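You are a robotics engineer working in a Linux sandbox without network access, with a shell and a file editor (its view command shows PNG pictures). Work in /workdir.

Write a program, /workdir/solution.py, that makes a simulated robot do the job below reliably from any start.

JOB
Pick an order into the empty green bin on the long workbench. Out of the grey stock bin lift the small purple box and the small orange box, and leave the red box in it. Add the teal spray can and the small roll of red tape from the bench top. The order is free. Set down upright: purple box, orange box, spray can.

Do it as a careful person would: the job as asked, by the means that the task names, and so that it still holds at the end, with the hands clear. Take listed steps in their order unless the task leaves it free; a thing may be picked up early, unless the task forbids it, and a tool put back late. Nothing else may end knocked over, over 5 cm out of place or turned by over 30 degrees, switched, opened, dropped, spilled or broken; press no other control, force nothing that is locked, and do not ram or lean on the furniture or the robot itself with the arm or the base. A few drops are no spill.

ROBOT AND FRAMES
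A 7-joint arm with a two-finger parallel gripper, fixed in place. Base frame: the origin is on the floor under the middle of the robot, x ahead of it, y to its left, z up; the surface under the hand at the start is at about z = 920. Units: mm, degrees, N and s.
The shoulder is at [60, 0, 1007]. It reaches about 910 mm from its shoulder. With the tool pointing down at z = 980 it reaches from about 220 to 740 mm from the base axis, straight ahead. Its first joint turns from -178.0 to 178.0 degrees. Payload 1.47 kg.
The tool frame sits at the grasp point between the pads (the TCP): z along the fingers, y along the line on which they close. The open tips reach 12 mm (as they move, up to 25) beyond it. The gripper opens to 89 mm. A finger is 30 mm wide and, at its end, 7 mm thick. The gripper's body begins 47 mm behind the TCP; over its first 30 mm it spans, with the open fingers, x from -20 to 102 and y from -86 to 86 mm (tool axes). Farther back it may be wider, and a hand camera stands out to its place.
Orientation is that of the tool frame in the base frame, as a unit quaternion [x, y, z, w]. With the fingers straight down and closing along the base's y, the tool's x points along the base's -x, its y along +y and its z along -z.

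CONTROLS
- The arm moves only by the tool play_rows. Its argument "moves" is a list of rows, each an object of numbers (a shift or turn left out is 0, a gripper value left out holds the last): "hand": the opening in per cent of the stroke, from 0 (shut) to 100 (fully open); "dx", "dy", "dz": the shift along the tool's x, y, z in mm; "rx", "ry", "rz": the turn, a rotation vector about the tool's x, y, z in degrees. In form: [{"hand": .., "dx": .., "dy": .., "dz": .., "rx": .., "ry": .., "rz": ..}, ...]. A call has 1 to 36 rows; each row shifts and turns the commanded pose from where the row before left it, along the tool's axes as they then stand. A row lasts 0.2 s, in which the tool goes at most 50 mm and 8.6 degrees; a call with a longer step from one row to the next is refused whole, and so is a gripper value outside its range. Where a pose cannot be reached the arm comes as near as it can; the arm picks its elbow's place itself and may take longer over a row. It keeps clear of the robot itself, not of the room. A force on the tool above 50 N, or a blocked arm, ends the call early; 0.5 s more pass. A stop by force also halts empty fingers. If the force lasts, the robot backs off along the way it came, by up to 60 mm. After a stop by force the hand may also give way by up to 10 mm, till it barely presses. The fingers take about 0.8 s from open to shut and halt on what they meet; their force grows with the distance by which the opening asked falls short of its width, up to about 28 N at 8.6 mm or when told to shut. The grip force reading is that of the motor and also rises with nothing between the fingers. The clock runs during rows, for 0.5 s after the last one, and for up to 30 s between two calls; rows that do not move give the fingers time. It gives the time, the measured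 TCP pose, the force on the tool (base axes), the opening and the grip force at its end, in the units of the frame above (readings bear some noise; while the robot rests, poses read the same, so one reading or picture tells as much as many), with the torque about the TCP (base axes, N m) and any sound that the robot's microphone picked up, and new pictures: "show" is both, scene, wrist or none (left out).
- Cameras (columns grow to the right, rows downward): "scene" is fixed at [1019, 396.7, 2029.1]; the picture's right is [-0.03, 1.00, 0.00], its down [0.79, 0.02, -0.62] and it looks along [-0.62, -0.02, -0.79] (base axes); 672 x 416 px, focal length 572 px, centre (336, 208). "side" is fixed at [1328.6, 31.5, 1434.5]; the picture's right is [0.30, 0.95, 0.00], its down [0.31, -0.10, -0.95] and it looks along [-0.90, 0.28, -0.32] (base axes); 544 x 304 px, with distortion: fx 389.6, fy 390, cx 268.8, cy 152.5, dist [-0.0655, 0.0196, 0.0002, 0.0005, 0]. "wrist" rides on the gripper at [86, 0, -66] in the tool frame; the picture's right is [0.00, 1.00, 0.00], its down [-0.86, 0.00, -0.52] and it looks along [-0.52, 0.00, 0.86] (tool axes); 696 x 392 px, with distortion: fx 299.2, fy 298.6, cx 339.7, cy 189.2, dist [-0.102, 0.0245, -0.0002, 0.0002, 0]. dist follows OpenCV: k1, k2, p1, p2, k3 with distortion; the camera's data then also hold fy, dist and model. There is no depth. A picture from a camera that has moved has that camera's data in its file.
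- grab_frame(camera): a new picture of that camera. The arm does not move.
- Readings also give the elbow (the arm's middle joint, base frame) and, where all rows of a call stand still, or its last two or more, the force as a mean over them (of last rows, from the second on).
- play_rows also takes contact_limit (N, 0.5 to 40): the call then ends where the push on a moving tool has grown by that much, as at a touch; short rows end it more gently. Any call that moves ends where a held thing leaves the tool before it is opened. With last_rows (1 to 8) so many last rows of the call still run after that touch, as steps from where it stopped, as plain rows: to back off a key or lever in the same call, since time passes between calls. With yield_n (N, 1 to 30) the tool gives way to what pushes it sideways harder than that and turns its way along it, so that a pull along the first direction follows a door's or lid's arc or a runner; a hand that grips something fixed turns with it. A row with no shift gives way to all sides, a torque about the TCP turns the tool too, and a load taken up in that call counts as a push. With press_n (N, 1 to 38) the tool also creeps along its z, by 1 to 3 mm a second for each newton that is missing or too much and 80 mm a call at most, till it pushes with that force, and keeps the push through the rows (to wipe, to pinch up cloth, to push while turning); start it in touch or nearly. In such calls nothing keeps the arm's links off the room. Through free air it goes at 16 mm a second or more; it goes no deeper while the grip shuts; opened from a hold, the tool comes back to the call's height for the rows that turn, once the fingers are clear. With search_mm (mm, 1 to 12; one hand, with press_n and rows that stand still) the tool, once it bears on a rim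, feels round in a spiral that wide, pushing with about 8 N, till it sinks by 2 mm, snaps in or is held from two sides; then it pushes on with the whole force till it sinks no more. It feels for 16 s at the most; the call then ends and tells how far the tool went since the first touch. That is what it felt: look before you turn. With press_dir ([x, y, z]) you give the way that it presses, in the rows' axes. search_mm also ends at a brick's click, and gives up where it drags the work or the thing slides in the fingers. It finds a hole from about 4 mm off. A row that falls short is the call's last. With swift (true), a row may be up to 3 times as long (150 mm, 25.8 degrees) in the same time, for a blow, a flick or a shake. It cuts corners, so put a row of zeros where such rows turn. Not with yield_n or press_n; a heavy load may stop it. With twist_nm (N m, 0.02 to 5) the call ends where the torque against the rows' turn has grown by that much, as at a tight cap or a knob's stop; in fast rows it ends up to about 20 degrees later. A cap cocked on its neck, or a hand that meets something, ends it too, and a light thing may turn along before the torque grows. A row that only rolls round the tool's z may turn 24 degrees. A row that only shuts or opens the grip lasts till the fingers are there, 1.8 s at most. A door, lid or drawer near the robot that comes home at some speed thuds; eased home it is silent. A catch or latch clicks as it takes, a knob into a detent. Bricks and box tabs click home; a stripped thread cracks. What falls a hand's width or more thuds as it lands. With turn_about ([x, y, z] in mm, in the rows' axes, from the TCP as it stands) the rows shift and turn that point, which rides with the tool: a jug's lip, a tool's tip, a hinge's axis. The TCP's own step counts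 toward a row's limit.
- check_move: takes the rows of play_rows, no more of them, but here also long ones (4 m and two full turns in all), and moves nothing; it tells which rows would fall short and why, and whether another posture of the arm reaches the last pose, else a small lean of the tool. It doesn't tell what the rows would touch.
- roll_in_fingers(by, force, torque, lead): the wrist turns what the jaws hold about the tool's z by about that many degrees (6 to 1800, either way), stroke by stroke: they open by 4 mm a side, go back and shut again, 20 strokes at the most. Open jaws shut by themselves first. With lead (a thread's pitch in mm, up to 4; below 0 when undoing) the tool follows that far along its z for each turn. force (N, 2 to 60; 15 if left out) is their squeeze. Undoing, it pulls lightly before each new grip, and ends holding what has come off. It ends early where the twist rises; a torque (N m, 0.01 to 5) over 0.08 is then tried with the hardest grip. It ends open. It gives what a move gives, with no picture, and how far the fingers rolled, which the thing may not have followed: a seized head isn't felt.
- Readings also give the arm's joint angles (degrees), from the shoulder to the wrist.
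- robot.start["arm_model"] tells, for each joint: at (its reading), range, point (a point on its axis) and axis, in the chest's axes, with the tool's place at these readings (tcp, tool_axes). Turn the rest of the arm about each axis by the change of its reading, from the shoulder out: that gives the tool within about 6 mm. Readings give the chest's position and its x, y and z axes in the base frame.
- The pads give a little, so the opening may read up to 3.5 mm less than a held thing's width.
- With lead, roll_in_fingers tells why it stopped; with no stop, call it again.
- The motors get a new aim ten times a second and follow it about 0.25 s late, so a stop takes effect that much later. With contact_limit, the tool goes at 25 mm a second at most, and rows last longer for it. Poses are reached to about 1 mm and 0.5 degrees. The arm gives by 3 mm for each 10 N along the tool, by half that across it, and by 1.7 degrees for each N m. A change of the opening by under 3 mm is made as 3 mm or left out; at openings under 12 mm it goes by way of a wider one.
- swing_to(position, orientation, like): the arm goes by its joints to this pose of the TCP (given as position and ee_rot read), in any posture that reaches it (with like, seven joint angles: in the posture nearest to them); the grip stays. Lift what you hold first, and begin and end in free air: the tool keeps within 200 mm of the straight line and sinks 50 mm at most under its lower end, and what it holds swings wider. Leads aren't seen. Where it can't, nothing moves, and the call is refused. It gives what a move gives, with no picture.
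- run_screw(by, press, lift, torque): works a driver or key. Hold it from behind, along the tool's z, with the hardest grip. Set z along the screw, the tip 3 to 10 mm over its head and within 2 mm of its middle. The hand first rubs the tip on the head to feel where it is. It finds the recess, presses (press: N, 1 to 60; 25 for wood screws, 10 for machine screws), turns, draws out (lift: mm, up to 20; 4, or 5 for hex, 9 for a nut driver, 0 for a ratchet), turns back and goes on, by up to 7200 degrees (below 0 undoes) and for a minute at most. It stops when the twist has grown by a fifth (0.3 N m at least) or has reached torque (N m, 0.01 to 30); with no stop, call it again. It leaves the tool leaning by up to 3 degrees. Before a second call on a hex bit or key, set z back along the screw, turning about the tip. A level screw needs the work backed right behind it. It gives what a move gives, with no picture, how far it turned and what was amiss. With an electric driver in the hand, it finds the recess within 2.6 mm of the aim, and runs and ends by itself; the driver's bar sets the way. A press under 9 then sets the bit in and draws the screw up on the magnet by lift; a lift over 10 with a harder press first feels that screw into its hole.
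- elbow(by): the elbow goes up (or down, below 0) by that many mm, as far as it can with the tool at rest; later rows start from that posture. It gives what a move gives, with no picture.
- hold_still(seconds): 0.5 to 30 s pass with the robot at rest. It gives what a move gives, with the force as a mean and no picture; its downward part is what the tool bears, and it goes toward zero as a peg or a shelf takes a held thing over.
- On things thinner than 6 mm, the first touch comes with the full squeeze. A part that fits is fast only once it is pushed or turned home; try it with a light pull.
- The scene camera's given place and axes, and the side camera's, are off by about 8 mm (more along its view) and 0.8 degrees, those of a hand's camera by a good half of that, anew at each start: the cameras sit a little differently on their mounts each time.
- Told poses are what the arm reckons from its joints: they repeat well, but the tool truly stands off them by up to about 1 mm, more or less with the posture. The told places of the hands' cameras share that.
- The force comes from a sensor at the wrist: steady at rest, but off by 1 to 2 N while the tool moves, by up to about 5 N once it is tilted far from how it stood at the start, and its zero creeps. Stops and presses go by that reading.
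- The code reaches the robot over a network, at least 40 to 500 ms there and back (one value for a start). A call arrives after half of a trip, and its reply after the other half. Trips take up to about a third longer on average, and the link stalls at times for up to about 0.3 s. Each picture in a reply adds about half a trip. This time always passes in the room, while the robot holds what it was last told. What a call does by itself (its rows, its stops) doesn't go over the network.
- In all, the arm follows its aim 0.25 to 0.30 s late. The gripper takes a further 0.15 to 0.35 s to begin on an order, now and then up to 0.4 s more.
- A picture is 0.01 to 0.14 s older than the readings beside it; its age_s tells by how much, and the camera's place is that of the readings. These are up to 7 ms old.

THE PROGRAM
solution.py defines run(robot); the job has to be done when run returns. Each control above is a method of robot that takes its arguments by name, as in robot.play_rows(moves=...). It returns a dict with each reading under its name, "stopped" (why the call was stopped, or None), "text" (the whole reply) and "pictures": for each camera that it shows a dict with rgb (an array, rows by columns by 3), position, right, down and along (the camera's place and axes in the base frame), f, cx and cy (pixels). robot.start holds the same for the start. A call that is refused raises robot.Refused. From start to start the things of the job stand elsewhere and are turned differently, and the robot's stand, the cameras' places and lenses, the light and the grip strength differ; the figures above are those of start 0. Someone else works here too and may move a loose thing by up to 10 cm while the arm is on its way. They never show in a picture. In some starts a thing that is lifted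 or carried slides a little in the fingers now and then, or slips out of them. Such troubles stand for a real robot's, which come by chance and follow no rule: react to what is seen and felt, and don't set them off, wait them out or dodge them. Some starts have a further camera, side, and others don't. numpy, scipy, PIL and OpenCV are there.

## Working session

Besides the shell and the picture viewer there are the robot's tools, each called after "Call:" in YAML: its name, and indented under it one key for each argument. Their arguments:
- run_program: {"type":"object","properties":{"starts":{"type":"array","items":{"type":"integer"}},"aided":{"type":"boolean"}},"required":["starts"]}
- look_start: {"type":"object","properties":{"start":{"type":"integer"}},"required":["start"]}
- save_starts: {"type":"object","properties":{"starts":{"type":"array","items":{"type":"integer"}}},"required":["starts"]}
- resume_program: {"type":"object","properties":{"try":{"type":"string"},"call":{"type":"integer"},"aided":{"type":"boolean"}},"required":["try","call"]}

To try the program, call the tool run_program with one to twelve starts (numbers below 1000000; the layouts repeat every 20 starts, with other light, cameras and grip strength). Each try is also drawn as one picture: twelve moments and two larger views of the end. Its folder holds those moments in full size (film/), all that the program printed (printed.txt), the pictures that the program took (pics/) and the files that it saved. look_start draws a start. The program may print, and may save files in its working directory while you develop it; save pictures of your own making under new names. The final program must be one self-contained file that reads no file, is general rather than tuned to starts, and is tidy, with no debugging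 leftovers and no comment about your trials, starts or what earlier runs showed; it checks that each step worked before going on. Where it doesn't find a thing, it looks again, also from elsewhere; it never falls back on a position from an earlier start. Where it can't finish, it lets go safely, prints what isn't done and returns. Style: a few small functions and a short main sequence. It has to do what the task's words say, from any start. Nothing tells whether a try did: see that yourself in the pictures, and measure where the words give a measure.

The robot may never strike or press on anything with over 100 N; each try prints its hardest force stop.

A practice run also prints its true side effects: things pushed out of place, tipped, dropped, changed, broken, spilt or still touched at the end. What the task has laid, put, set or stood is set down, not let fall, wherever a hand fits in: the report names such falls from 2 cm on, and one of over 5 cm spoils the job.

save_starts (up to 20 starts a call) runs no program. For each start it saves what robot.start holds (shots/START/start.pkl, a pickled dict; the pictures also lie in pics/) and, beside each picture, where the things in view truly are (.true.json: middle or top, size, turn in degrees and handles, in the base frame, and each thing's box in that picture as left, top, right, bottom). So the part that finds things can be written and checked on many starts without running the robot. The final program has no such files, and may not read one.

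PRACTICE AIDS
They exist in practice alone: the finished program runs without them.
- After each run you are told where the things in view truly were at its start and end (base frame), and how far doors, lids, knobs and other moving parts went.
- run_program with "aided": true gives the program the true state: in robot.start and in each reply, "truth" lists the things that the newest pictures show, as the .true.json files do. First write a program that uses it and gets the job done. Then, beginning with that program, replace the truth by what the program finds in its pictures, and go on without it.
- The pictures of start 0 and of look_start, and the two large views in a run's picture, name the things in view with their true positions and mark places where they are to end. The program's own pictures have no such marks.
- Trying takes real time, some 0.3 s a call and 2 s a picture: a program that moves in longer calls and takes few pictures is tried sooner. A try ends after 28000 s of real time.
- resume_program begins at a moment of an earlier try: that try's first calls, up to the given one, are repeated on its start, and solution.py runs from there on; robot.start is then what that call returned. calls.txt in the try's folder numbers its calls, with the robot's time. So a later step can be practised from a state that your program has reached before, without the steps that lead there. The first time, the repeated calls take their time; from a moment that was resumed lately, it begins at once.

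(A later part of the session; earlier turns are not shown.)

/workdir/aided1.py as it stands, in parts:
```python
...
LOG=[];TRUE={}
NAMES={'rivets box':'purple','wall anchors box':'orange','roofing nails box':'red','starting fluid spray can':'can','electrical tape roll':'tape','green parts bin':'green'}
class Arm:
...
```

```bash
cd /workdir; cat > p_head.py <<'E'
"""Picks an order (two boxes, a spray can, a roll of tape) into the green bin.

Things are found by fitting their outlines to colour masks, other clutter by stereo
from the wrist camera. A tool pose is (x, y, z, heading, tilt): heading is the direction
of the hand's camera side, and tilt swings the fingers from straight down toward it.
Units are mm and degrees.
"""
import itertools
from dataclasses import dataclass, replace
from functools import cache

import cv2
import numpy as np
from scipy import ndimage, optimize
from scipy.spatial import cKDTree
from scipy.spatial.transform import Rotation

BENCH, FLOOR, RIM = 920.0, 923.0, 1040.0  # heights of the bench top, a bin's floor and its rim
WALL = 8.0                                # thickness of a bin's wall
SHOULDER = np.array([60.0, 0.0, 1007.0])
UP = np.array([0.0, 0.0, 1.0])
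RANDOM = np.random.default_rng(0)

# length, width, height and corner radius
SIZES = {"bin": (200, 300, 120, 14), "box": (90, 60, 85, 0), "can": (66, 66, 200, 33), "tape": (60, 60, 19, 30)}
# shape and colour
KINDS = {"green bin": ("bin", "green"), "grey bin": ("bin", "grey"), "red box": ("box", "red"),
         "purple box": ("box", "purple"), "orange box": ("box", "orange"),
         "spray can": ("can", "teal"), "tape": ("tape", "red")}
# middle hue, half of the hue range and least saturation
COLOURS = {"green": (120, 30, 0.35), "teal": (173, 19, 0.33), "purple": (265, 28, 0.25),
           "orange": (20, 8, 0.56), "red": (-2, 14, 0.5)}


# ---------------------------------------------------------------- geometry

def wrap(angle):
    return (np.asarray(angle) + 180) % 360 - 180


def unit(v):
    return v / np.maximum(np.linalg.norm(v, axis=-1, keepdims=True), 1e-9)


def level(angle):
    """The level unit vector in this direction."""
    a = np.radians(angle)
    return np.stack([np.cos(a), np.sin(a), 0 * a], -1)


def direction(v):
    return np.degrees(np.arctan2(v[..., 1], v[..., 0]))


def bearing(point):
    return direction(point[..., :3] - SHOULDER)


def turn(vector):
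    return Rotation.from_rotvec(vector, degrees=True).as_matrix()


def grid(*values):
    return np.stack(np.meshgrid(*values, indexing="ij"), -1).reshape(-1, len(values)).astype(float)


def axes(pose):
    """The tool's x, y and z as columns."""
    ahead, tilt = level(pose[..., 3]), np.radians(pose[..., 4:5])
    x = ahead * np.cos(tilt) + UP * np.sin(tilt)
    z = ahead * np.sin(tilt) - UP * np.cos(tilt)
    return np.stack([x, np.cross(z, x), z], -1)


@cache
def footprint(shape):
    """The corners of a shape's convex outline, seen from above."""
    length, width, _, radius = SIZES[shape]
    count = {"box": 4, "bin": 12}.get(shape, 24)
    normals = level((np.arange(count) + 0.5) * 360 / count)
    return np.sign(normals) * [length / 2 - radius, width / 2 - radius, 0] + radius * normals


@cache
def edges(shape):
    """Points along a shape's edges: place, the edge as a vector, and the normals of both faces."""
    corners, top = footprint(shape), UP * SIZES[shape][2] / 2
    sides = np.roll(corners, -1, 0) - corners
    normals = unit(np.cross(sides, UP))
    samples = []
    for i, corner in enumerate(corners):
        for start, edge, other in ((corner + top, sides[i], UP), (corner - top, sides[i], -UP),
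                                   (corner - top, 2 * top, normals[i - 1])):
            count = int(np.ceil(np.linalg.norm(edge) / (22 if shape == "bin" else 12)))
            samples += [(start + edge * (k + 0.5) / count, edge / count, normals[i], other) for k in range(count)]
    return np.array(samples).transpose(1, 0, 2)


@dataclass
class Thing:
    name: str
    centre: np.ndarray
    axes: np.ndarray
    score: float = 0.0

    @property
    def shape(self):
        return KINDS[self.name][0]

    @property
    def half(self):
        return np.array(SIZES[self.shape][:3]) / 2

    @property
    def upright(self):
        return self.axes[2, 2] > 0.9

    def local(self, points):
        return (points - self.centre) @ self.axes

    def covers(self, points, margin=0.0):
        return (abs(self.local(points)) < self.half + margin).all(-1)


E
cat > p_vision.py <<'E'
# ---------------------------------------------------------------- seeing

class View:
    """A picture with its camera. mount is the camera's shift and turn from its told place."""

    def __init__(self, picture, mount=np.zeros(6)):
        self.picture, self.rgb, self.masks = picture, picture["rgb"], {}
        told = np.array([picture["right"], picture["down"], picture["along"]]).T
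        self.position = picture["position"] + told @ mount[:3]
        self.axes = Rotation.from_matrix(told).as_matrix() @ turn(mount[3:])
        self.lens = np.array([[picture["f"], 0, picture["cx"]],
                              [0, picture.get("fy", picture["f"]), picture["cy"]], [0, 0, 1]])
        self.distortion = np.array(picture.get("dist", np.zeros(5)), float)

    def pixels(self, points):
        local = (points - self.position) @ self.axes
        flat = local[..., :2] / np.maximum(local[..., 2:], 1)
        r2 = np.minimum((flat ** 2).sum(-1, keepdims=True), 9)
        bent = flat * (1 + self.distortion[0] * r2 + self.distortion[1] * r2 ** 2)
        return bent * self.lens.diagonal()[:2] + self.lens[:2, 2] - 0.5

    def rays(self, pixels):
        flat = cv2.undistortPoints(np.reshape(pixels, (-1, 1, 2)) + 0.5, self.lens, self.distortion)[:, 0]
        return unit(np.c_[flat, np.ones(len(flat))] @ self.axes.T)

    def on_plane(self, pixels, height):
        rays = self.rays(pixels)
        return self.position + rays * (height - self.position[2]) / np.minimum(rays[:, 2:], -0.01)

    def mask(self, colour):
        """How far each pixel has this colour, from 0 to 1."""
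        if colour not in self.masks:
            self.masks[colour] = colour_mask(self.rgb, colour)
        return self.masks[colour]

    def sample(self, colour, points):
        """The colour's mask where these points show; NaN outside the picture."""
        return ndimage.map_coordinates(self.mask(colour), self.pixels(points).T[::-1], order=1, cval=np.nan)


def colour_mask(rgb, colour):
    image = cv2.GaussianBlur(rgb.astype(np.float32) / 255, (0, 0), 0.8)
    hue, saturation, value = cv2.split(cv2.cvtColor(image, cv2.COLOR_RGB2HSV))
    if colour == "grey":
        warmth = (image[..., 0] - image[..., 2]) / (value + 0.03)
        return np.clip((0.26 - warmth) / 0.16, 0, 1) * np.clip((0.4 - saturation) / 0.1, 0, 1)
    middle, spread, least = COLOURS[colour]
    gate = np.clip((spread - abs(wrap(hue - middle))) / 4 + 0.5, 0, 1) * np.clip((saturation - least) / 0.1 + 0.5, 0, 1)
    chroma = gate * saturation * value
    return gate * chroma / np.maximum(cv2.dilate(chroma, np.ones((5, 5))), 0.04)


def outline_score(views, name, centres, turns, band):
    """For each pose of a thing, the share of its outline with its colour inside and not outside."""
    shape, colour = KINDS[name]
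    points, edge, first, second = edges(shape)
    scores = np.zeros(len(centres))
    for view in views:
        eyes = np.einsum("nij,ni->nj", turns, view.position - centres)
        facing = [eyes @ normals.T > (points * normals).sum(1) for normals in (first, second)]
        pose, k = np.nonzero(facing[0] != facing[1])
        sight = points[k] - eyes[pose]
        distance = np.linalg.norm(sight, axis=1, keepdims=True)
        across = np.cross(edge[k], sight / distance)
        weight = np.linalg.norm(across, axis=1)
        across *= np.sign((across * (first + second)[k]).sum(1, keepdims=True))
        place = centres[pose] + np.einsum("nij,nj->ni", turns[pose], points[k])
        step = np.einsum("nij,nj->ni", turns[pose], unit(across)) * np.maximum(band, 2 * distance / view.lens[0, 0])
        contrast = np.nan_to_num(view.sample(colour, place - step) - view.sample(colour, place + step))
        scores += np.bincount(pose, weight * contrast, len(centres)) / (np.bincount(pose, weight, len(centres)) + 1)
    return scores / len(views)


def fit(views, guesses, spread, frame=np.eye(3), samples=300):
    """The best pose near any of the guesses; spread gives shifts and turns along frame's axes."""
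    centres, turns = np.array([g.centre for g in guesses]), np.array([g.axes for g in guesses])
    spread = np.array(spread, float)
    while spread.max() > 0.15:
        parents = RANDOM.integers(len(centres), size=samples)
        steps = RANDOM.normal(size=(samples, 6)) * spread
        centres = np.r_[centres, centres[parents] + steps[:, :3] @ frame.T]
        turns = np.r_[turns, turn(steps[:, 3:] @ frame.T) @ turns[parents]]
        scores = outline_score(views, guesses[0].name, centres, turns, min(spread[:3].max() / 2, 11))
        best = np.argsort(-scores)[:max(samples // 25, 6)]
        centres, turns, spread, samples = centres[best], turns[best], spread * 0.7, max(samples // 2, 120)
    return Thing(guesses[0].name, centres[0], turns[0], scores.max())


def calibrate(pictures):
    """The wrist camera's mount that makes the rays to matched features meet."""
    sift, views = cv2.SIFT_create(1500, contrastThreshold=0.015), [View(p) for p in pictures]
    features = [sift.detectAndCompute(cv2.cvtColor(v.rgb, cv2.COLOR_RGB2GRAY), None) for v in views]
    pairs = []
    for i, j in itertools.combinations(range(len(views)), 2):
        if min(len(features[i][0]), len(features[j][0])) < 2:
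            continue
        good = [a for a, b in cv2.BFMatcher().knnMatch(features[i][1], features[j][1], k=2)
                if a.distance < 0.75 * b.distance]
        if good:
            pairs.append((i, j, np.array([features[i][0][m.queryIdx].pt for m in good]),
                          np.array([features[j][0][m.trainIdx].pt for m in good])))

    def gaps(mount):
        moved, result = [View(p, mount) for p in pictures], [np.zeros(0)]
        for i, j, here, there in pairs:
            across = unit(np.cross(moved[i].rays(here), moved[j].rays(there)))
            result.append(across @ (moved[j].position - moved[i].position))
        return np.concatenate(result)

    mount, doubt = np.zeros(6), np.array([3, 3, 4, 0.4, 0.4, 0.4])
    for limit in (15, 5, 2.5):
        near = abs(gaps(mount)) < limit
        mount = optimize.least_squares(lambda m: np.r_[gaps(m)[near] / 2, m / doubt], mount,
                                       loss="soft_l1", f_scale=limit / 5).x
    return mount


E
cat > lib.py <<'E'
import pickle,time,sys,glob
for f in ('p_head.py','p_vision.py'): exec(open('/workdir/'+f).read())
np.set_printoptions(precision=1,suppress=True,linewidth=170)
N={'purple':'purple box','orange':'orange box','red':'red box','can':'spray can','tape':'tape','green':'green bin','grey':'grey bin'}
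def load(run):
    L=pickle.load(open(f'/workdir/runs/{run}/log.pkl','rb'))
    for e in L: e['pic']['rgb']=cv2.imdecode(e['pic']['png'],1)
    return L
def truth(e,n):
    c,yaw,tilt=e['true'][n]; return Thing(N[n],np.array(c,float)+(0.5 if n in('purple','orange','red','tape') else 0)*UP,turn(UP*yaw))
def draw(im,view,t,col=(0,255,255)):
    P=edges(t.shape)[0]@t.axes.T+t.centre
    for u in view.pixels(P):
        if abs(u).max()<3000: cv2.circle(im,tuple(np.round(u*16).astype(int)),12,col,-1,cv2.LINE_AA,4)
E
cat > t1.py <<'E'
from lib import *
for run in sorted(glob.glob('runs/004_*')):
    L=load(run[5:]); W=[e for e in L if e['cam']=='wrist']
    cal=[e['pic'] for e in W if e['tag'] in('start','survey_green','survey_purple','stereo0')]
    t0=time.time(); m=calibrate(cal); print(run,np.round(m,2).tolist(),round(time.time()-t0,1))
    for mount in (np.zeros(6),m):
        s=''
        for tag,n in (('survey_green','green'),('survey_purple','grey'),('look_tape','tape'),('near_tape','tape'),('look_purple','purple'),('pre_purple','purple'),('pre_orange','orange'),('stereo0','can')):
            for e in [e for e in W if e['tag']==tag and n in e['true']][:1]:
                T=truth(e,n); f=fit([View(e['pic'],mount)],[T],[6,6,0,0,0,3*(n not in('tape','can'))])
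                s+=f"{n[:3]} {(f.centre-T.centre)[:2]}"+(f"{wrap(direction(f.axes[:,0])-direction(T.axes[:,0])):.1f}" if n not in('tape','can') else '')+f" {f.score:.2f}|"
        print('  ',s)
E
time python3 t1.py
```

```text
runs/004_start0 [-3.07, 0.52, -4.92, 0.9, 0.33, 0.53] 0.6
   gre [-3.6 -2.5]1.0 0.88|gre [-0.5 -6.4]0.7 0.70|tap [-1.7 -4.9] 0.91|tap [-2.3 -0.9] 0.66|pur [ 0.6 -3.6]0.5 0.76|pur [ 0.6 -1.2]0.5 0.47|ora [-0.1 -2.1]0.7 0.56|can [ -3.4 -10.7] 0.31|
   gre [-0.7 -0.8]0.2 0.58|gre [-0.7 -5. ]0.2 0.49|tap [-0.2  0.8] 0.93|tap [-0.4  1.3] 0.91|pur [0.3 1.2]-0.0 0.82|pur [0.1 1.8]-0.0 0.57|ora [0. 1.]0.6 0.71|can [-0.3 -5.6] 0.30|
runs/004_start1 [0.55, -1.8, -4.9, -0.08, -0.21, 0.28] 0.4
   gre [0.1 0.5]-0.3 0.72|gre [ 1.1 -5.2]0.1 0.50|tap [ 1.  -0.8] 0.92|tap [ 3.9 -1. ] 0.89|pur [0.6 0.6]0.3 0.77|pur [-0.9  1.9]-0.1 0.51|ora [-1.6  1.4]-0.1 0.48|can [-8.1  0.8] 0.26|
   gre [-3.6  2.6]-0.6 0.55|gre [ 1.2 -4.9]-0.3 0.48|tap [0.3 0.6] 0.93|tap [ 2.2 -1.4] 0.89|pur [-0.1  1.9]0.0 0.81|pur [-0.9  2.6]-0.3 0.51|ora [-1.5  1. ]-0.4 0.43|can [-6.5  0.9] 0.27|
runs/004_start3 [1.84, -2.39, 0.81, -0.19, -0.27, 0.01] 0.4
   gre [-3.5  2.1]-0.2 0.55|gre [-0.3 -4.1]0.1 0.49|tap [-0.2  2.1] 0.95|tap [-1.2 -1.3] 0.90|pur [-0.7  2.2]-0.1 0.84|pur [-1.9  2.1]0.7 0.57|ora [-1.   3.4]0.0 0.64|can [-0.2 -3.8] 0.28|
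   gre [-2.5  3. ]-0.1 0.57|gre [-0.1 -2.8]0.1 0.49|tap [-0.2  3.1] 0.94|tap [-1.3  1.2] 0.93|pur [-0.4  3.3]-0.2 0.84|pur [0.3 2.7]0.1 0.58|ora [0.9 4. ]0.1 0.66|can [ 0.7 -3.2] 0.28|
runs/004_start4 [2.04, -0.75, -0.45, 0.1, -0.03, 0.29] 0.4
   gre [-6.2 -2.7]0.8 0.56|gre [-3.2 -6.3]0.2 0.47|tap [-1.3 -3.3] 0.93|tap [-1.1 -4. ] 0.82|pur [-0.8 -2.1]1.9 0.76|pur [-2.4 -1.3]0.1 0.55|ora [-1.5 -2. ]0.1 0.58|can [-1.3 -8.7] 0.30|
   gre [-3.9 -3.2]0.5 0.55|gre [-0.7 -5.3]0.1 0.46|tap [ 0.4 -1.7] 0.93|tap [ 0.5 -2.9] 0.84|pur [ 1.1 -0.9]1.6 0.77|pur [-0.2 -1.9]-0.3 0.56|ora [ 0.6 -2.6]-0.2 0.57|can [-0.4 -9.6] 0.31|
runs/004_start5 [1.96, -1.16, -4.01, -0.03, 0.11, 0.08] 0.4
   gre [0.5 2.4]0.3 0.84|gre [-4.2 -0.1]1.0 0.51|tap [-1.7  3. ] 0.92|tap [-3.   0.7] 0.54|can [-6.5 -2.6] 0.30|
   gre [-3.3  0.3]0.6 0.57|gre [-3.4 -3.5]0.3 0.50|tap [0.1 0.6] 0.93|tap [-0.8 -1.4] 0.90|can [-5.  -5.1] 0.32|
runs/004_start7 [1.37, 2.1, -0.2, -0.07, 0.16, 0.28] 0.4
   gre [ 3.6 -3.8]-0.2 0.52|gre [ 0.5 -3.5]0.4 0.50|tap [0.8 2.4] 0.95|tap [3.2 1.5] 0.79|pur [0.8 3.1]0.2 0.87|pur [5.1 2.7]-0.3 0.57|ora [4.5 2.3]0.3 0.70|can [ 2.7 -3.5] 0.33|
   gre [ 3.  -7.4]-0.5 0.52|gre [ 2.9 -6.4]0.1 0.50|tap [ 2.1 -1. ] 0.95|tap [ 3.5 -1.6] 0.83|pur [2.9 0.2]-0.1 0.87|pur [ 4.2 -0.8]-0.3 0.59|ora [ 4.3 -0.6]0.1 0.69|can [ 2.5 -7. ] 0.33|
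runs/004_start8 [-0.3, -3.34, 3.06, 0.01, -0.27, -0.25] 0.5
   gre [-4.6 -3.8]-0.5 0.51|gre [11.5 -4.1]-0.3 0.47|tap [ 0.6 -3.7] 0.94|tap [-2.  -5.4] 0.61|pur [ 1.  -3.9]-0.1 0.85|pur [-3.6 -4.6]0.4 0.49|ora [-1.6 -3.9]-0.8 0.62|can [ 3.  -0.3] 0.34|
   gre [-1.4 -0.5]0.2 0.56|gre [ 8.1 -0.6]-0.3 0.47|tap [-0.5  0.2] 0.93|tap [-0.6 -1.4] 0.60|pur [-0.2 -0.3]0.2 0.84|pur [-0.1 -0.2]0.3 0.55|ora [-0.2 -0.7]-0.1 0.79|can [5.5 3.6] 0.34|
runs/004_start9 [4.79, -4.52, -11.03, 0.56, 0.61, 0.26] 0.4
   gre [-10.3   5.1]-0.2 0.73|gre [-10.4  -7.1]-0.1 0.93|tap [-11.8  -1.8] 0.88|tap [0.7 7.6] 0.32|pur [-9.2 -4.1]-0.0 0.58|pur [-5.   1.1]-0.4 0.37|ora [-8.3  3.3]0.1 0.32|can [-12.1  -5.3] 0.29|
   gre [1.2 1. ]-0.4 0.71|gre [-0.1 -2.7]0.4 0.50|tap [0.3 1. ] 0.93|tap [ 0.1 -0.8] 0.53|pur [-0.2  1.5]0.1 0.80|pur [2.2 1.5]-0.0 0.48|ora [1.  1.5]0.5 0.47|can [-1.6 -6.7] 0.31|
real	0m12.154s
user	0m12.521s
sys	0m0.844s
```

```bash
cd /workdir; cat > t2.py <<'E'
from lib import *
L=load('004_start9'); W=[e for e in L if e['cam']=='wrist']
m=calibrate([e['pic'] for e in W if e['tag'] in('start','survey_green','survey_purple','stereo0')])
ims=[]
for tag,n in (('survey_green','green'),('survey_purple','grey'),('stereo0','can'),('pre_can','can'),('near_tape','tape'),('pre_purple','purple')):
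    e=[e for e in W if e['tag']==tag][0]; v=View(e['pic'],m); T=truth(e,n)
    px=v.pixels(edges(T.shape)[0]@T.axes.T+T.centre); lo,hi=px.min(0)-12,px.max(0)+12; s=min(500/(hi-lo)[0],380/(hi-lo)[1]); c=(lo+hi)/2
    A=np.array([[s,0,250-s*c[0]],[0,s,190-s*c[1]]]); im=cv2.warpAffine(v.rgb[:,:,::-1],A,(500,380),flags=cv2.INTER_CUBIC)
    for u in px@A[:,:2].T+A[:,2]: cv2.circle(im,tuple(np.round(u*16).astype(int)),16,(0,255,255),-1,cv2.LINE_AA,4)
    ims.append(im)
cv2.imwrite('v/s.png',np.vstack([np.hstack(ims[:3]),np.hstack(ims[3:])]))
E
python3 t2.py
```

```text
(no output)
```

View /workdir/v/s.png

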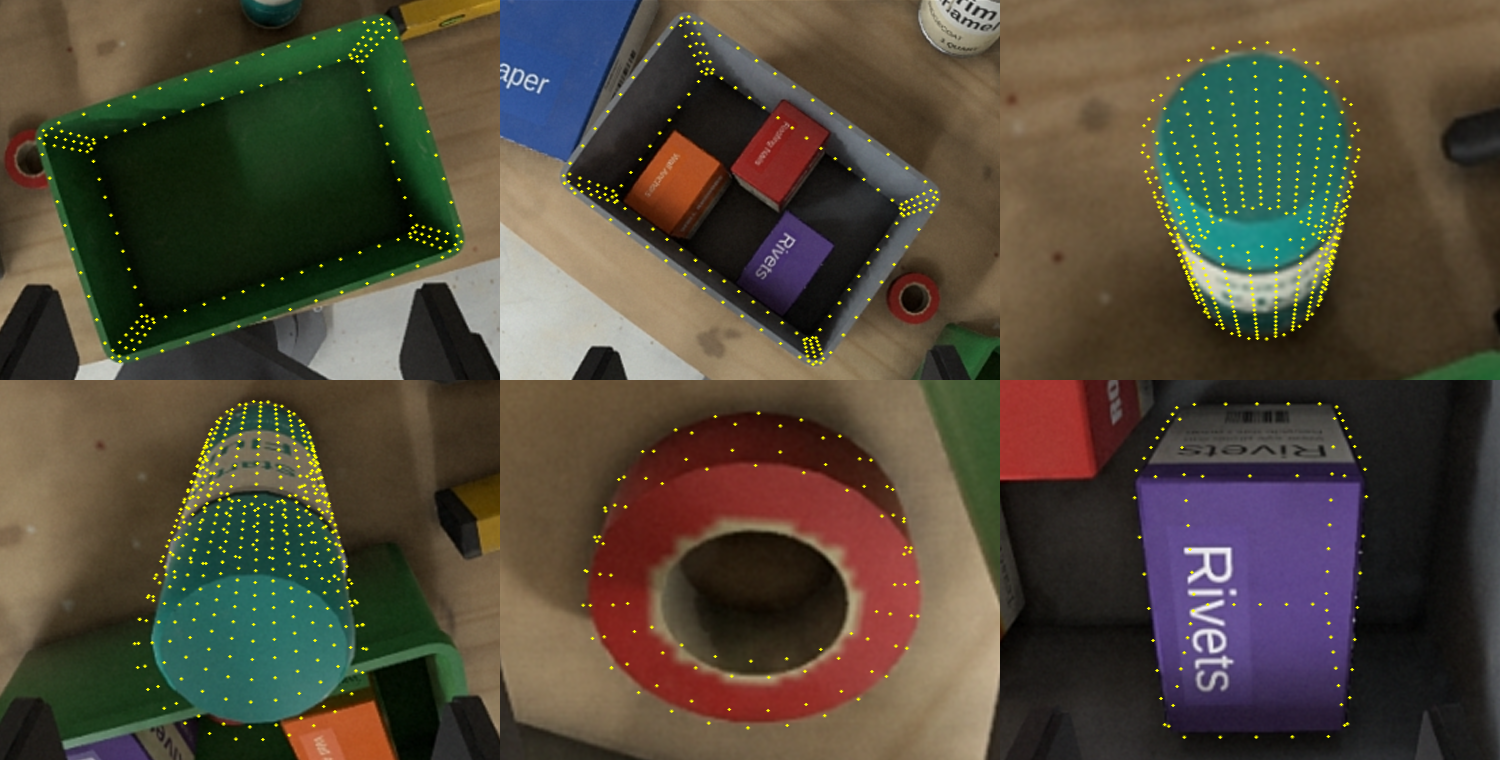

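```bash
cd /workdir; python3 - <<'E'
s=open('p_head.py').read()
a=s.index('@cache\ndef footprint'); b=s.index('@dataclass')
s=s[:a]+'''@cache
def hull(shape):
    """A shape's convex hull about its middle."""
    length, width, height, radius = SIZES[shape]
    count = {"box": 4, "bin": 12}.get(shape, 24)
    normals = level((np.arange(count) + 0.5) * 360 / count)
    ring = np.sign(normals) * [length / 2 - radius, width / 2 - radius, 0] + radius * normals
    profile = PROFILES.get(shape, ((-height / 2, 0), (height / 2, 0)))
    return ConvexHull(np.vstack([ring + UP * z - normals * inset for z, inset in profile]))


@cache
def edges(shape):
    """Points along a shape's edges: place, the edge as a vector, and the normals of both faces."""
    solid, samples = hull(shape), []
    for (face, k), other in np.ndenumerate(solid.neighbors):
        normals = solid.equations[[face, other], :3]
        if other > face and normals[0] @ normals[1] < 0.9999:
            a, b = solid.points[np.delete(solid.simplices[face], k)]
            count = int(np.ceil(np.linalg.norm(b - a) / (22 if shape == "bin" else 12)))
            samples += [(a + (b - a) * (i + 0.5) / count, (b - a) / count, *normals) for i in range(count)]
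    return np.array(samples).transpose(1, 0, 2)


'''+s[b:]
s=s.replace('import cKDTree','import ConvexHull, cKDTree')
s=s.replace('# shape and colour','# heights and insets of a shape that is not straight\nPROFILES = {"can": ((-100, 0), (48, 0), (100, 3.5))}\n# shape and colour')
open('p_head.py','w').write(s)
s=open('p_vision.py').read()
a=s.index('    def gaps(mount)')
s=s[:a]+'''    def misses(mount):
        """By how much each pair of rays misses each other, and the bench top."""
        moved, result = [View(p, mount) for p in pictures], [np.zeros((0, 2))]
        for i, j, here, there in pairs:
            a, b, apart = moved[i].rays(here), moved[j].rays(there), moved[j].position - moved[i].position
            across = np.cross(a, b)
            along = (np.cross(apart, b) * across).sum(1) / np.maximum((across ** 2).sum(1), 1e-6)
            result.append(np.c_[unit(across) @ apart, (moved[i].position[2] + along * a[:, 2] - BENCH) / 2])
        return np.vstack(result)

    mount, doubt = np.zeros(6), np.array([3, 3, 5, 0.4, 0.4, 0.4])
    for limit in (20, 8, 4, 2.5):
        near = np.cumprod(abs(misses(mount)) < limit, axis=1) > 0
        mount = optimize.least_squares(lambda m: np.r_[misses(m)[near] / 2, m / doubt], mount,
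                                       loss="soft_l1", f_scale=limit / 8).x
    return mount


'''
open('p_vision.py','w').write(s)
E
cat > t3.py <<'E'
from lib import *
import lib
def jointfit(W,m0):
    items=[]
    for tag,n in (('look_tape','tape'),('near_tape','tape'),('pre_tape','tape'),('look_purple','purple'),('look_purple','red'),('look_purple','orange'),('pre_purple','purple'),('near_purple','purple'),('pre_orange','orange'),('look_orange','orange'),('survey_purple','orange'),('survey_green','purple'),('survey_green','tape'),('start','tape')):
        for e in [e for e in W if e['tag']==tag and n in e['true']][:1]: items.append((e,truth(e,n),View(e['pic'])))
    def sc(m,band):
        s=0
        for e,T,v0 in items:
            v=View(e['pic'],m*[1,1,1,.2,.2,.2]); v.masks=v0.masks; s+=outline_score([v],T.name,T.centre[None],T.axes[None],band)[0]
        return -s/len(items)
    m=m0/[1,1,1,.2,.2,.2]
    for band in (2,0): r=optimize.minimize(sc,m,args=(band,),method='Nelder-Mead',options=dict(initial_simplex=np.r_[[m],m+1.5*np.eye(6)],xatol=.05,fatol=1e-4)); m=r.x
    return m*[1,1,1,.2,.2,.2],-r.fun
M={}
for run in sorted(glob.glob('runs/004_*')):
    L=load(run[5:]); W=[e for e in L if e['cam']=='wrist']
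    m=calibrate([e['pic'] for e in W if e['tag'] in('start','survey_green','survey_purple','stereo0')])
    mt,s=jointfit(W,m); M[run[5:]]=mt
    print(run,np.round(m,2).tolist(),np.round(mt,2).tolist(),round(s,2))
pickle.dump(M,open('mounts.pkl','wb'))
data={r:[e for e in load(r) if e['cam']=='wrist'] for r in M}
def shape_score(n,tags):
    hull.cache_clear(); edges.cache_clear(); s=[]
    for r,W in data.items():
        for e in W:
            if e['tag'] in tags and n in e['true']:
                if 'v' not in e: e['v']=View(e['pic'],M[r])
                T=truth(e,n); s.append(outline_score([e['v']],T.name,T.centre[None],T.axes[None],0)[0])
    return np.mean(s)
def fb(x):
    SIZES['bin']=(x[0],x[1],120,x[2]); PROFILES['bin']=((-60,x[3]),(60+x[4],0)); return -shape_score('green',('survey_green','survey_purple','start','look_tape','stereo0'))
x=np.array([200,300,14,0,0.]); r=optimize.minimize(fb,x,method='Nelder-Mead',options=dict(initial_simplex=np.r_[[x],x-3*np.eye(5)],xatol=.1)); print(r.x,r.fun,fb(x))
def fc(x):
    PROFILES['can']=((-100,x[0]),(48,x[1]),(100+x[3],x[2])); return -shape_score('can',('survey_green','stereo0','pre_can','near_can','over_can','start','look_purple'))
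x=np.array([0,0,3.5,0.]); r=optimize.minimize(fc,x,method='Nelder-Mead',options=dict(initial_simplex=np.r_[[x],x+1*np.eye(4)],xatol=.1)); print(r.x,r.fun,fc(x))
E
time python3 t3.py
```

```text
runs/004_start0 [-3.01, 0.38, -4.69, 0.9, 0.33, 0.52] [-1.78, 0.0, -5.77, 0.69, 0.23, 0.39] 0.69
runs/004_start1 [2.0, -2.13, -1.03, -0.09, -0.3, 0.16] [3.22, -4.53, -3.55, -0.68, -0.49, 0.18] 0.49
runs/004_start3 [3.9, -2.07, 2.16, -0.17, -0.42, 0.03] [3.54, -1.21, 1.01, -0.38, -0.4, -0.36] 0.61
runs/004_start4 [1.52, -1.28, 0.28, 0.11, 0.03, 0.26] [0.69, -3.24, -1.53, -0.09, 0.21, 0.21] 0.56
runs/004_start5 [1.32, -1.71, -3.91, -0.14, 0.21, 0.12] [0.27, -3.07, -4.21, -0.39, 0.39, 0.2] 0.59
runs/004_start7 [0.17, 2.61, 2.41, 0.07, 0.28, 0.24] [-3.15, 3.11, 0.25, -0.05, 0.51, 0.2] 0.69
runs/004_start8 [-0.34, -2.51, 3.44, 0.07, -0.26, -0.31] [-0.84, -4.88, 1.24, -0.21, -0.12, -0.27] 0.66
runs/004_start9 [5.03, -4.33, -13.02, 0.48, 0.53, 0.24] [4.79, -5.91, -16.1, 0.12, 0.67, 0.34] 0.6
[205.5 305.3  14.2   8.8   1.2] -0.4948243931596907 -0.23697451415233184
[ 2.9  3.   3.3 -4. ] -0.39072575596560355 -0.2601515288611848
real	0m25.548s
user	0m25.482s
sys	0m1.196s
```

```bash
cd /workdir; sed -i 's/                if a.distance < 0.75 \* b.distance\]/                if a.distance < 0.75 * b.distance\n                and np.hypot(*np.subtract(features[i][0][a.queryIdx].pt, features[j][0][a.trainIdx].pt)) > 5]/' p_vision.py
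cat > t4.py <<'E'
from lib import *
M={}
for run in sorted(glob.glob('runs/004_*')):
    L=load(run[5:]); W=[e for e in L if e['cam']=='wrist']
    def cal(tags): return calibrate([e['pic'] for e in W if e['tag'] in tags])
    a=cal(('start','survey_green','survey_purple','stereo0'))
    b=cal(('start','survey_green','survey_purple','stereo0','stereo1','look_tape','over_tape','pre_tape','up_tape','carry_tape','look_purple','over_purple','up_purple','carry_purple','look_orange','over_orange','up_orange','over_can','up_can','end'))
    M[run[5:]]=b
    # finger tips
    med=np.median([e['pic']['rgb'] for e in W if e['w']>88],0).astype(np.uint8); cv2.imwrite(f'v/med{run[-1]}.png',med[230:,100:600,::-1])
    print(run,np.round(a,2).tolist(),np.round(b,2).tolist())
pickle.dump(M,open('mounts.pkl','wb'))
ims=[]
for r in ('004_start9','004_start0','004_start8'):
    W=[e for e in load(r) if e['cam']=='wrist']; row=[]
    for tag,n in (('survey_green','green'),('carry_tape','green'),('look_purple','grey')):
        e=[e for e in W if e['tag']==tag][0]; v=View(e['pic'],M[r]); T=truth(e,n); s=1.5
        g=grid(np.arange(-120*s,120*s)/s,np.arange(-170*s,170*s)/s,[60]); px=v.pixels(g@T.axes.T+T.centre).reshape(int(240*s),int(340*s),2).astype('f4')
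        im=cv2.remap(v.rgb[:,:,::-1],px,None,cv2.INTER_CUBIC); im=(255*(im/255)**.7).astype(np.uint8)
        for a,b in ((100,150),(92,142)):
            for t in np.linspace(-1,1,25):
                for u,w in ((a,b*t),(-a,b*t),(a*t,b),(a*t,-b)): cv2.circle(im,(int((w+170)*s*16),int((u+120)*s*16)),12,(0,0,255),-1,cv2.LINE_AA,4)
        row.append(im)
    ims.append(np.hstack(row))
cv2.imwrite('v/s.png',np.vstack(ims))
E
time python3 t4.py
```

```text
runs/004_start0 [-3.01, 0.38, -4.69, 0.9, 0.33, 0.52] [-2.64, -1.2, -4.37, 0.66, 0.31, 0.54]
runs/004_start1 [2.0, -2.13, -1.03, -0.09, -0.3, 0.16] [0.68, -2.02, -1.56, -0.06, -0.14, 0.22]
runs/004_start3 [3.9, -2.07, 2.16, -0.17, -0.42, 0.03] [3.91, -1.8, 1.52, -0.2, -0.43, -0.01]
runs/004_start4 [1.42, -1.37, 0.27, 0.1, 0.04, 0.26] [1.35, -2.07, 0.39, 0.05, 0.04, 0.23]
runs/004_start5 [1.32, -1.71, -3.91, -0.14, 0.21, 0.12] [-0.84, -2.55, -4.07, -0.22, 0.38, 0.1]
runs/004_start7 [0.17, 2.61, 2.41, 0.07, 0.28, 0.24] [-1.15, 2.88, 2.53, 0.06, 0.34, 0.17]
runs/004_start8 [-0.34, -2.51, 3.44, 0.07, -0.26, -0.31] [-0.27, -4.75, 3.2, -0.17, -0.27, -0.3]
runs/004_start9 [5.08, -4.35, -13.01, 0.48, 0.53, 0.24] [5.22, -4.27, -13.23, 0.5, 0.5, 0.21]
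real	1m0.848s
user	1m33.390s
sys	0m1.215s
```

View /workdir/v/s.png

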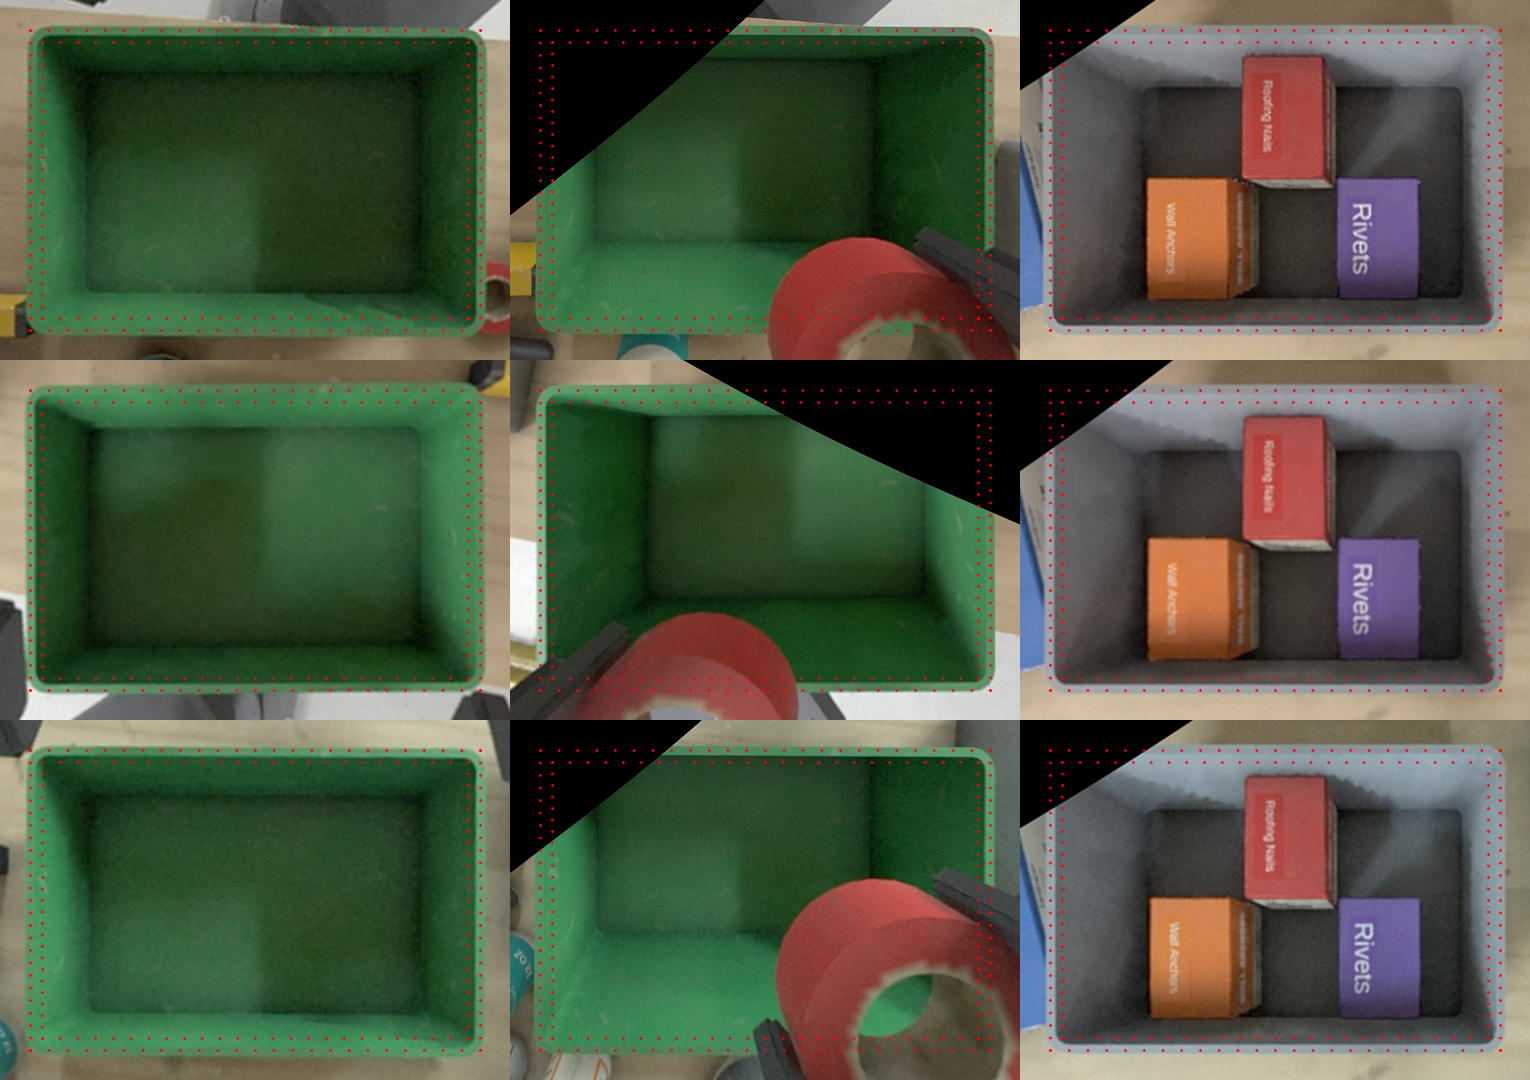

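```bash
cd /workdir
python3 - <<'E'
s=open('p_head.py').read()
s=s.replace('"bin": (200, 300, 120, 14)','"bin": (206, 306, 120, 15)').replace('PROFILES = {','PROFILES = {"bin": ((-60, 4), (60, 0)), ').replace('WALL = 8.0 ','WALL = 6.0 ')
open('p_head.py','w').write(s)
E
cat >> p_vision.py <<'E'
def smooth_costs(costs):
    """Semi-global matching: sums the cheapest paths along rows and columns."""
    total = np.zeros_like(costs)
    for axis, step in itertools.product((0, 1), (1, -1)):
        lines, sums = costs.swapaxes(0, axis)[::step], total.swapaxes(0, axis)[::step]
        path = np.zeros_like(lines[0])
        for line, line_sum in zip(lines, sums):
            near = cv2.erode(path, np.ones((1, 3)))
            path = line + np.minimum(np.minimum(path, near + 2), 25)
            path -= path.min(1, keepdims=True)
            line_sum += path
    return total


def stereo_points(views):
    """Surface points seen in the first of five views; the others lie opposite in pairs around it."""
    def texture(view):
        image = cv2.GaussianBlur(cv2.undistort(view.rgb, view.lens, view.distortion).astype(np.float32), (0, 0), 0.8)
        image = 40 * np.log(image + 25)
        grey = image.mean(2)
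        return np.dstack([cv2.Sobel(grey, -1, 1, 0) / 2, cv2.Sobel(grey, -1, 0, 1) / 2, 0.4 * image[..., ::2]])

    middle, textures = views[0], [texture(v) for v in views]
    size, to_rays = middle.rgb.shape[1::-1], middle.axes @ np.linalg.inv(middle.lens)
    nearness = np.linspace(1 / 1100, 1 / 150, 96)
    costs = np.empty((*size[::-1], len(nearness)), np.float32)
    for k, inverse in enumerate(nearness):
        errors = []
        for view, image in zip(views[1:], textures[1:]):
            warp = view.lens @ view.axes.T @ (to_rays + np.outer(middle.position - view.position, [0, 0, inverse]))
            image = cv2.warpPerspective(image, warp, size, flags=cv2.INTER_LINEAR | cv2.WARP_INVERSE_MAP)
            errors.append(cv2.blur(np.minimum(cv2.transform(abs(image - textures[0]), np.ones((1, 4))), 16), (3, 3)))
        costs[..., k] = np.minimum(*errors[:2]) + np.minimum(*errors[2:])
    best = smooth_costs(costs).argmin(2)
    match = cv2.blur(np.take_along_axis(costs, best[..., None], 2), (5, 5))
    levels = cv2.medianBlur(best.astype(np.uint8), 5).astype(np.int16) + 1
    cv2.filterSpeckles(levels, 0, 250, 1)
    steady = ndimage.maximum_filter(levels, 3) - ndimage.minimum_filter(levels, 3) <= 2
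    rows, columns = np.nonzero((levels > 1) & (levels < len(nearness)) & steady & (match < 12))
    return middle.position + np.c_[columns, rows, np.ones(len(rows))] @ to_rays.T / nearness[levels[rows, columns] - 1, None], rows, columns


E
cat > t5.py <<'E'
from lib import *
M=pickle.load(open('mounts.pkl','rb')); ims=[]
for r in ('004_start1','004_start8','004_start9'):
    W={e['tag']:e for e in load(r) if e['cam']=='wrist'}
    V=[View(W['stereo'+k]['pic'],M[r]) for k in '01324']
    t0=time.time(); P,rows,cols=stereo_points(V); print(time.time()-t0,V[0].position)
    h=np.zeros((392,696,3),np.uint8); col=cv2.applyColorMap(np.clip((P[:,2]-880)/400*255,0,255).astype(np.uint8)[:,None],cv2.COLORMAP_TURBO)[:,0]; h[rows,cols]=col
    top=np.zeros((392,392,3),np.uint8); o=np.argsort(P[:,2]); c=W['stereo0']['true']['can'][0]; q=((P[o,:2]-c[:2])/2+196).astype(int); k=((q>=0)&(q<392)).all(1)&(P[o,2]>935); top[q[k,0],q[k,1]]=col[o][k]
    for n,(cc,_,_) in W['stereo4']['true'].items():
        if 'can' in n: cv2.circle(top,tuple(((cc[:2]-c[:2])/2+196).astype(int)[::-1].tolist()),26 if 'quart' in n else 16,(255,255,255),1)
    ims.append(np.hstack([cv2.resize(V[0].rgb[:,:,::-1],(500,392)),cv2.resize(h,(500,392)),top]))
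cv2.imwrite('v/s.png',np.vstack(ims))
E
python3 t5.py
```

```text
2.583632707595825 [ 514.4  362.3 1409.1]
1.838768720626831 [ 566.1  276.1 1406.3]
2.1087863445281982 [ 464.2  214.9 1418. ]
```

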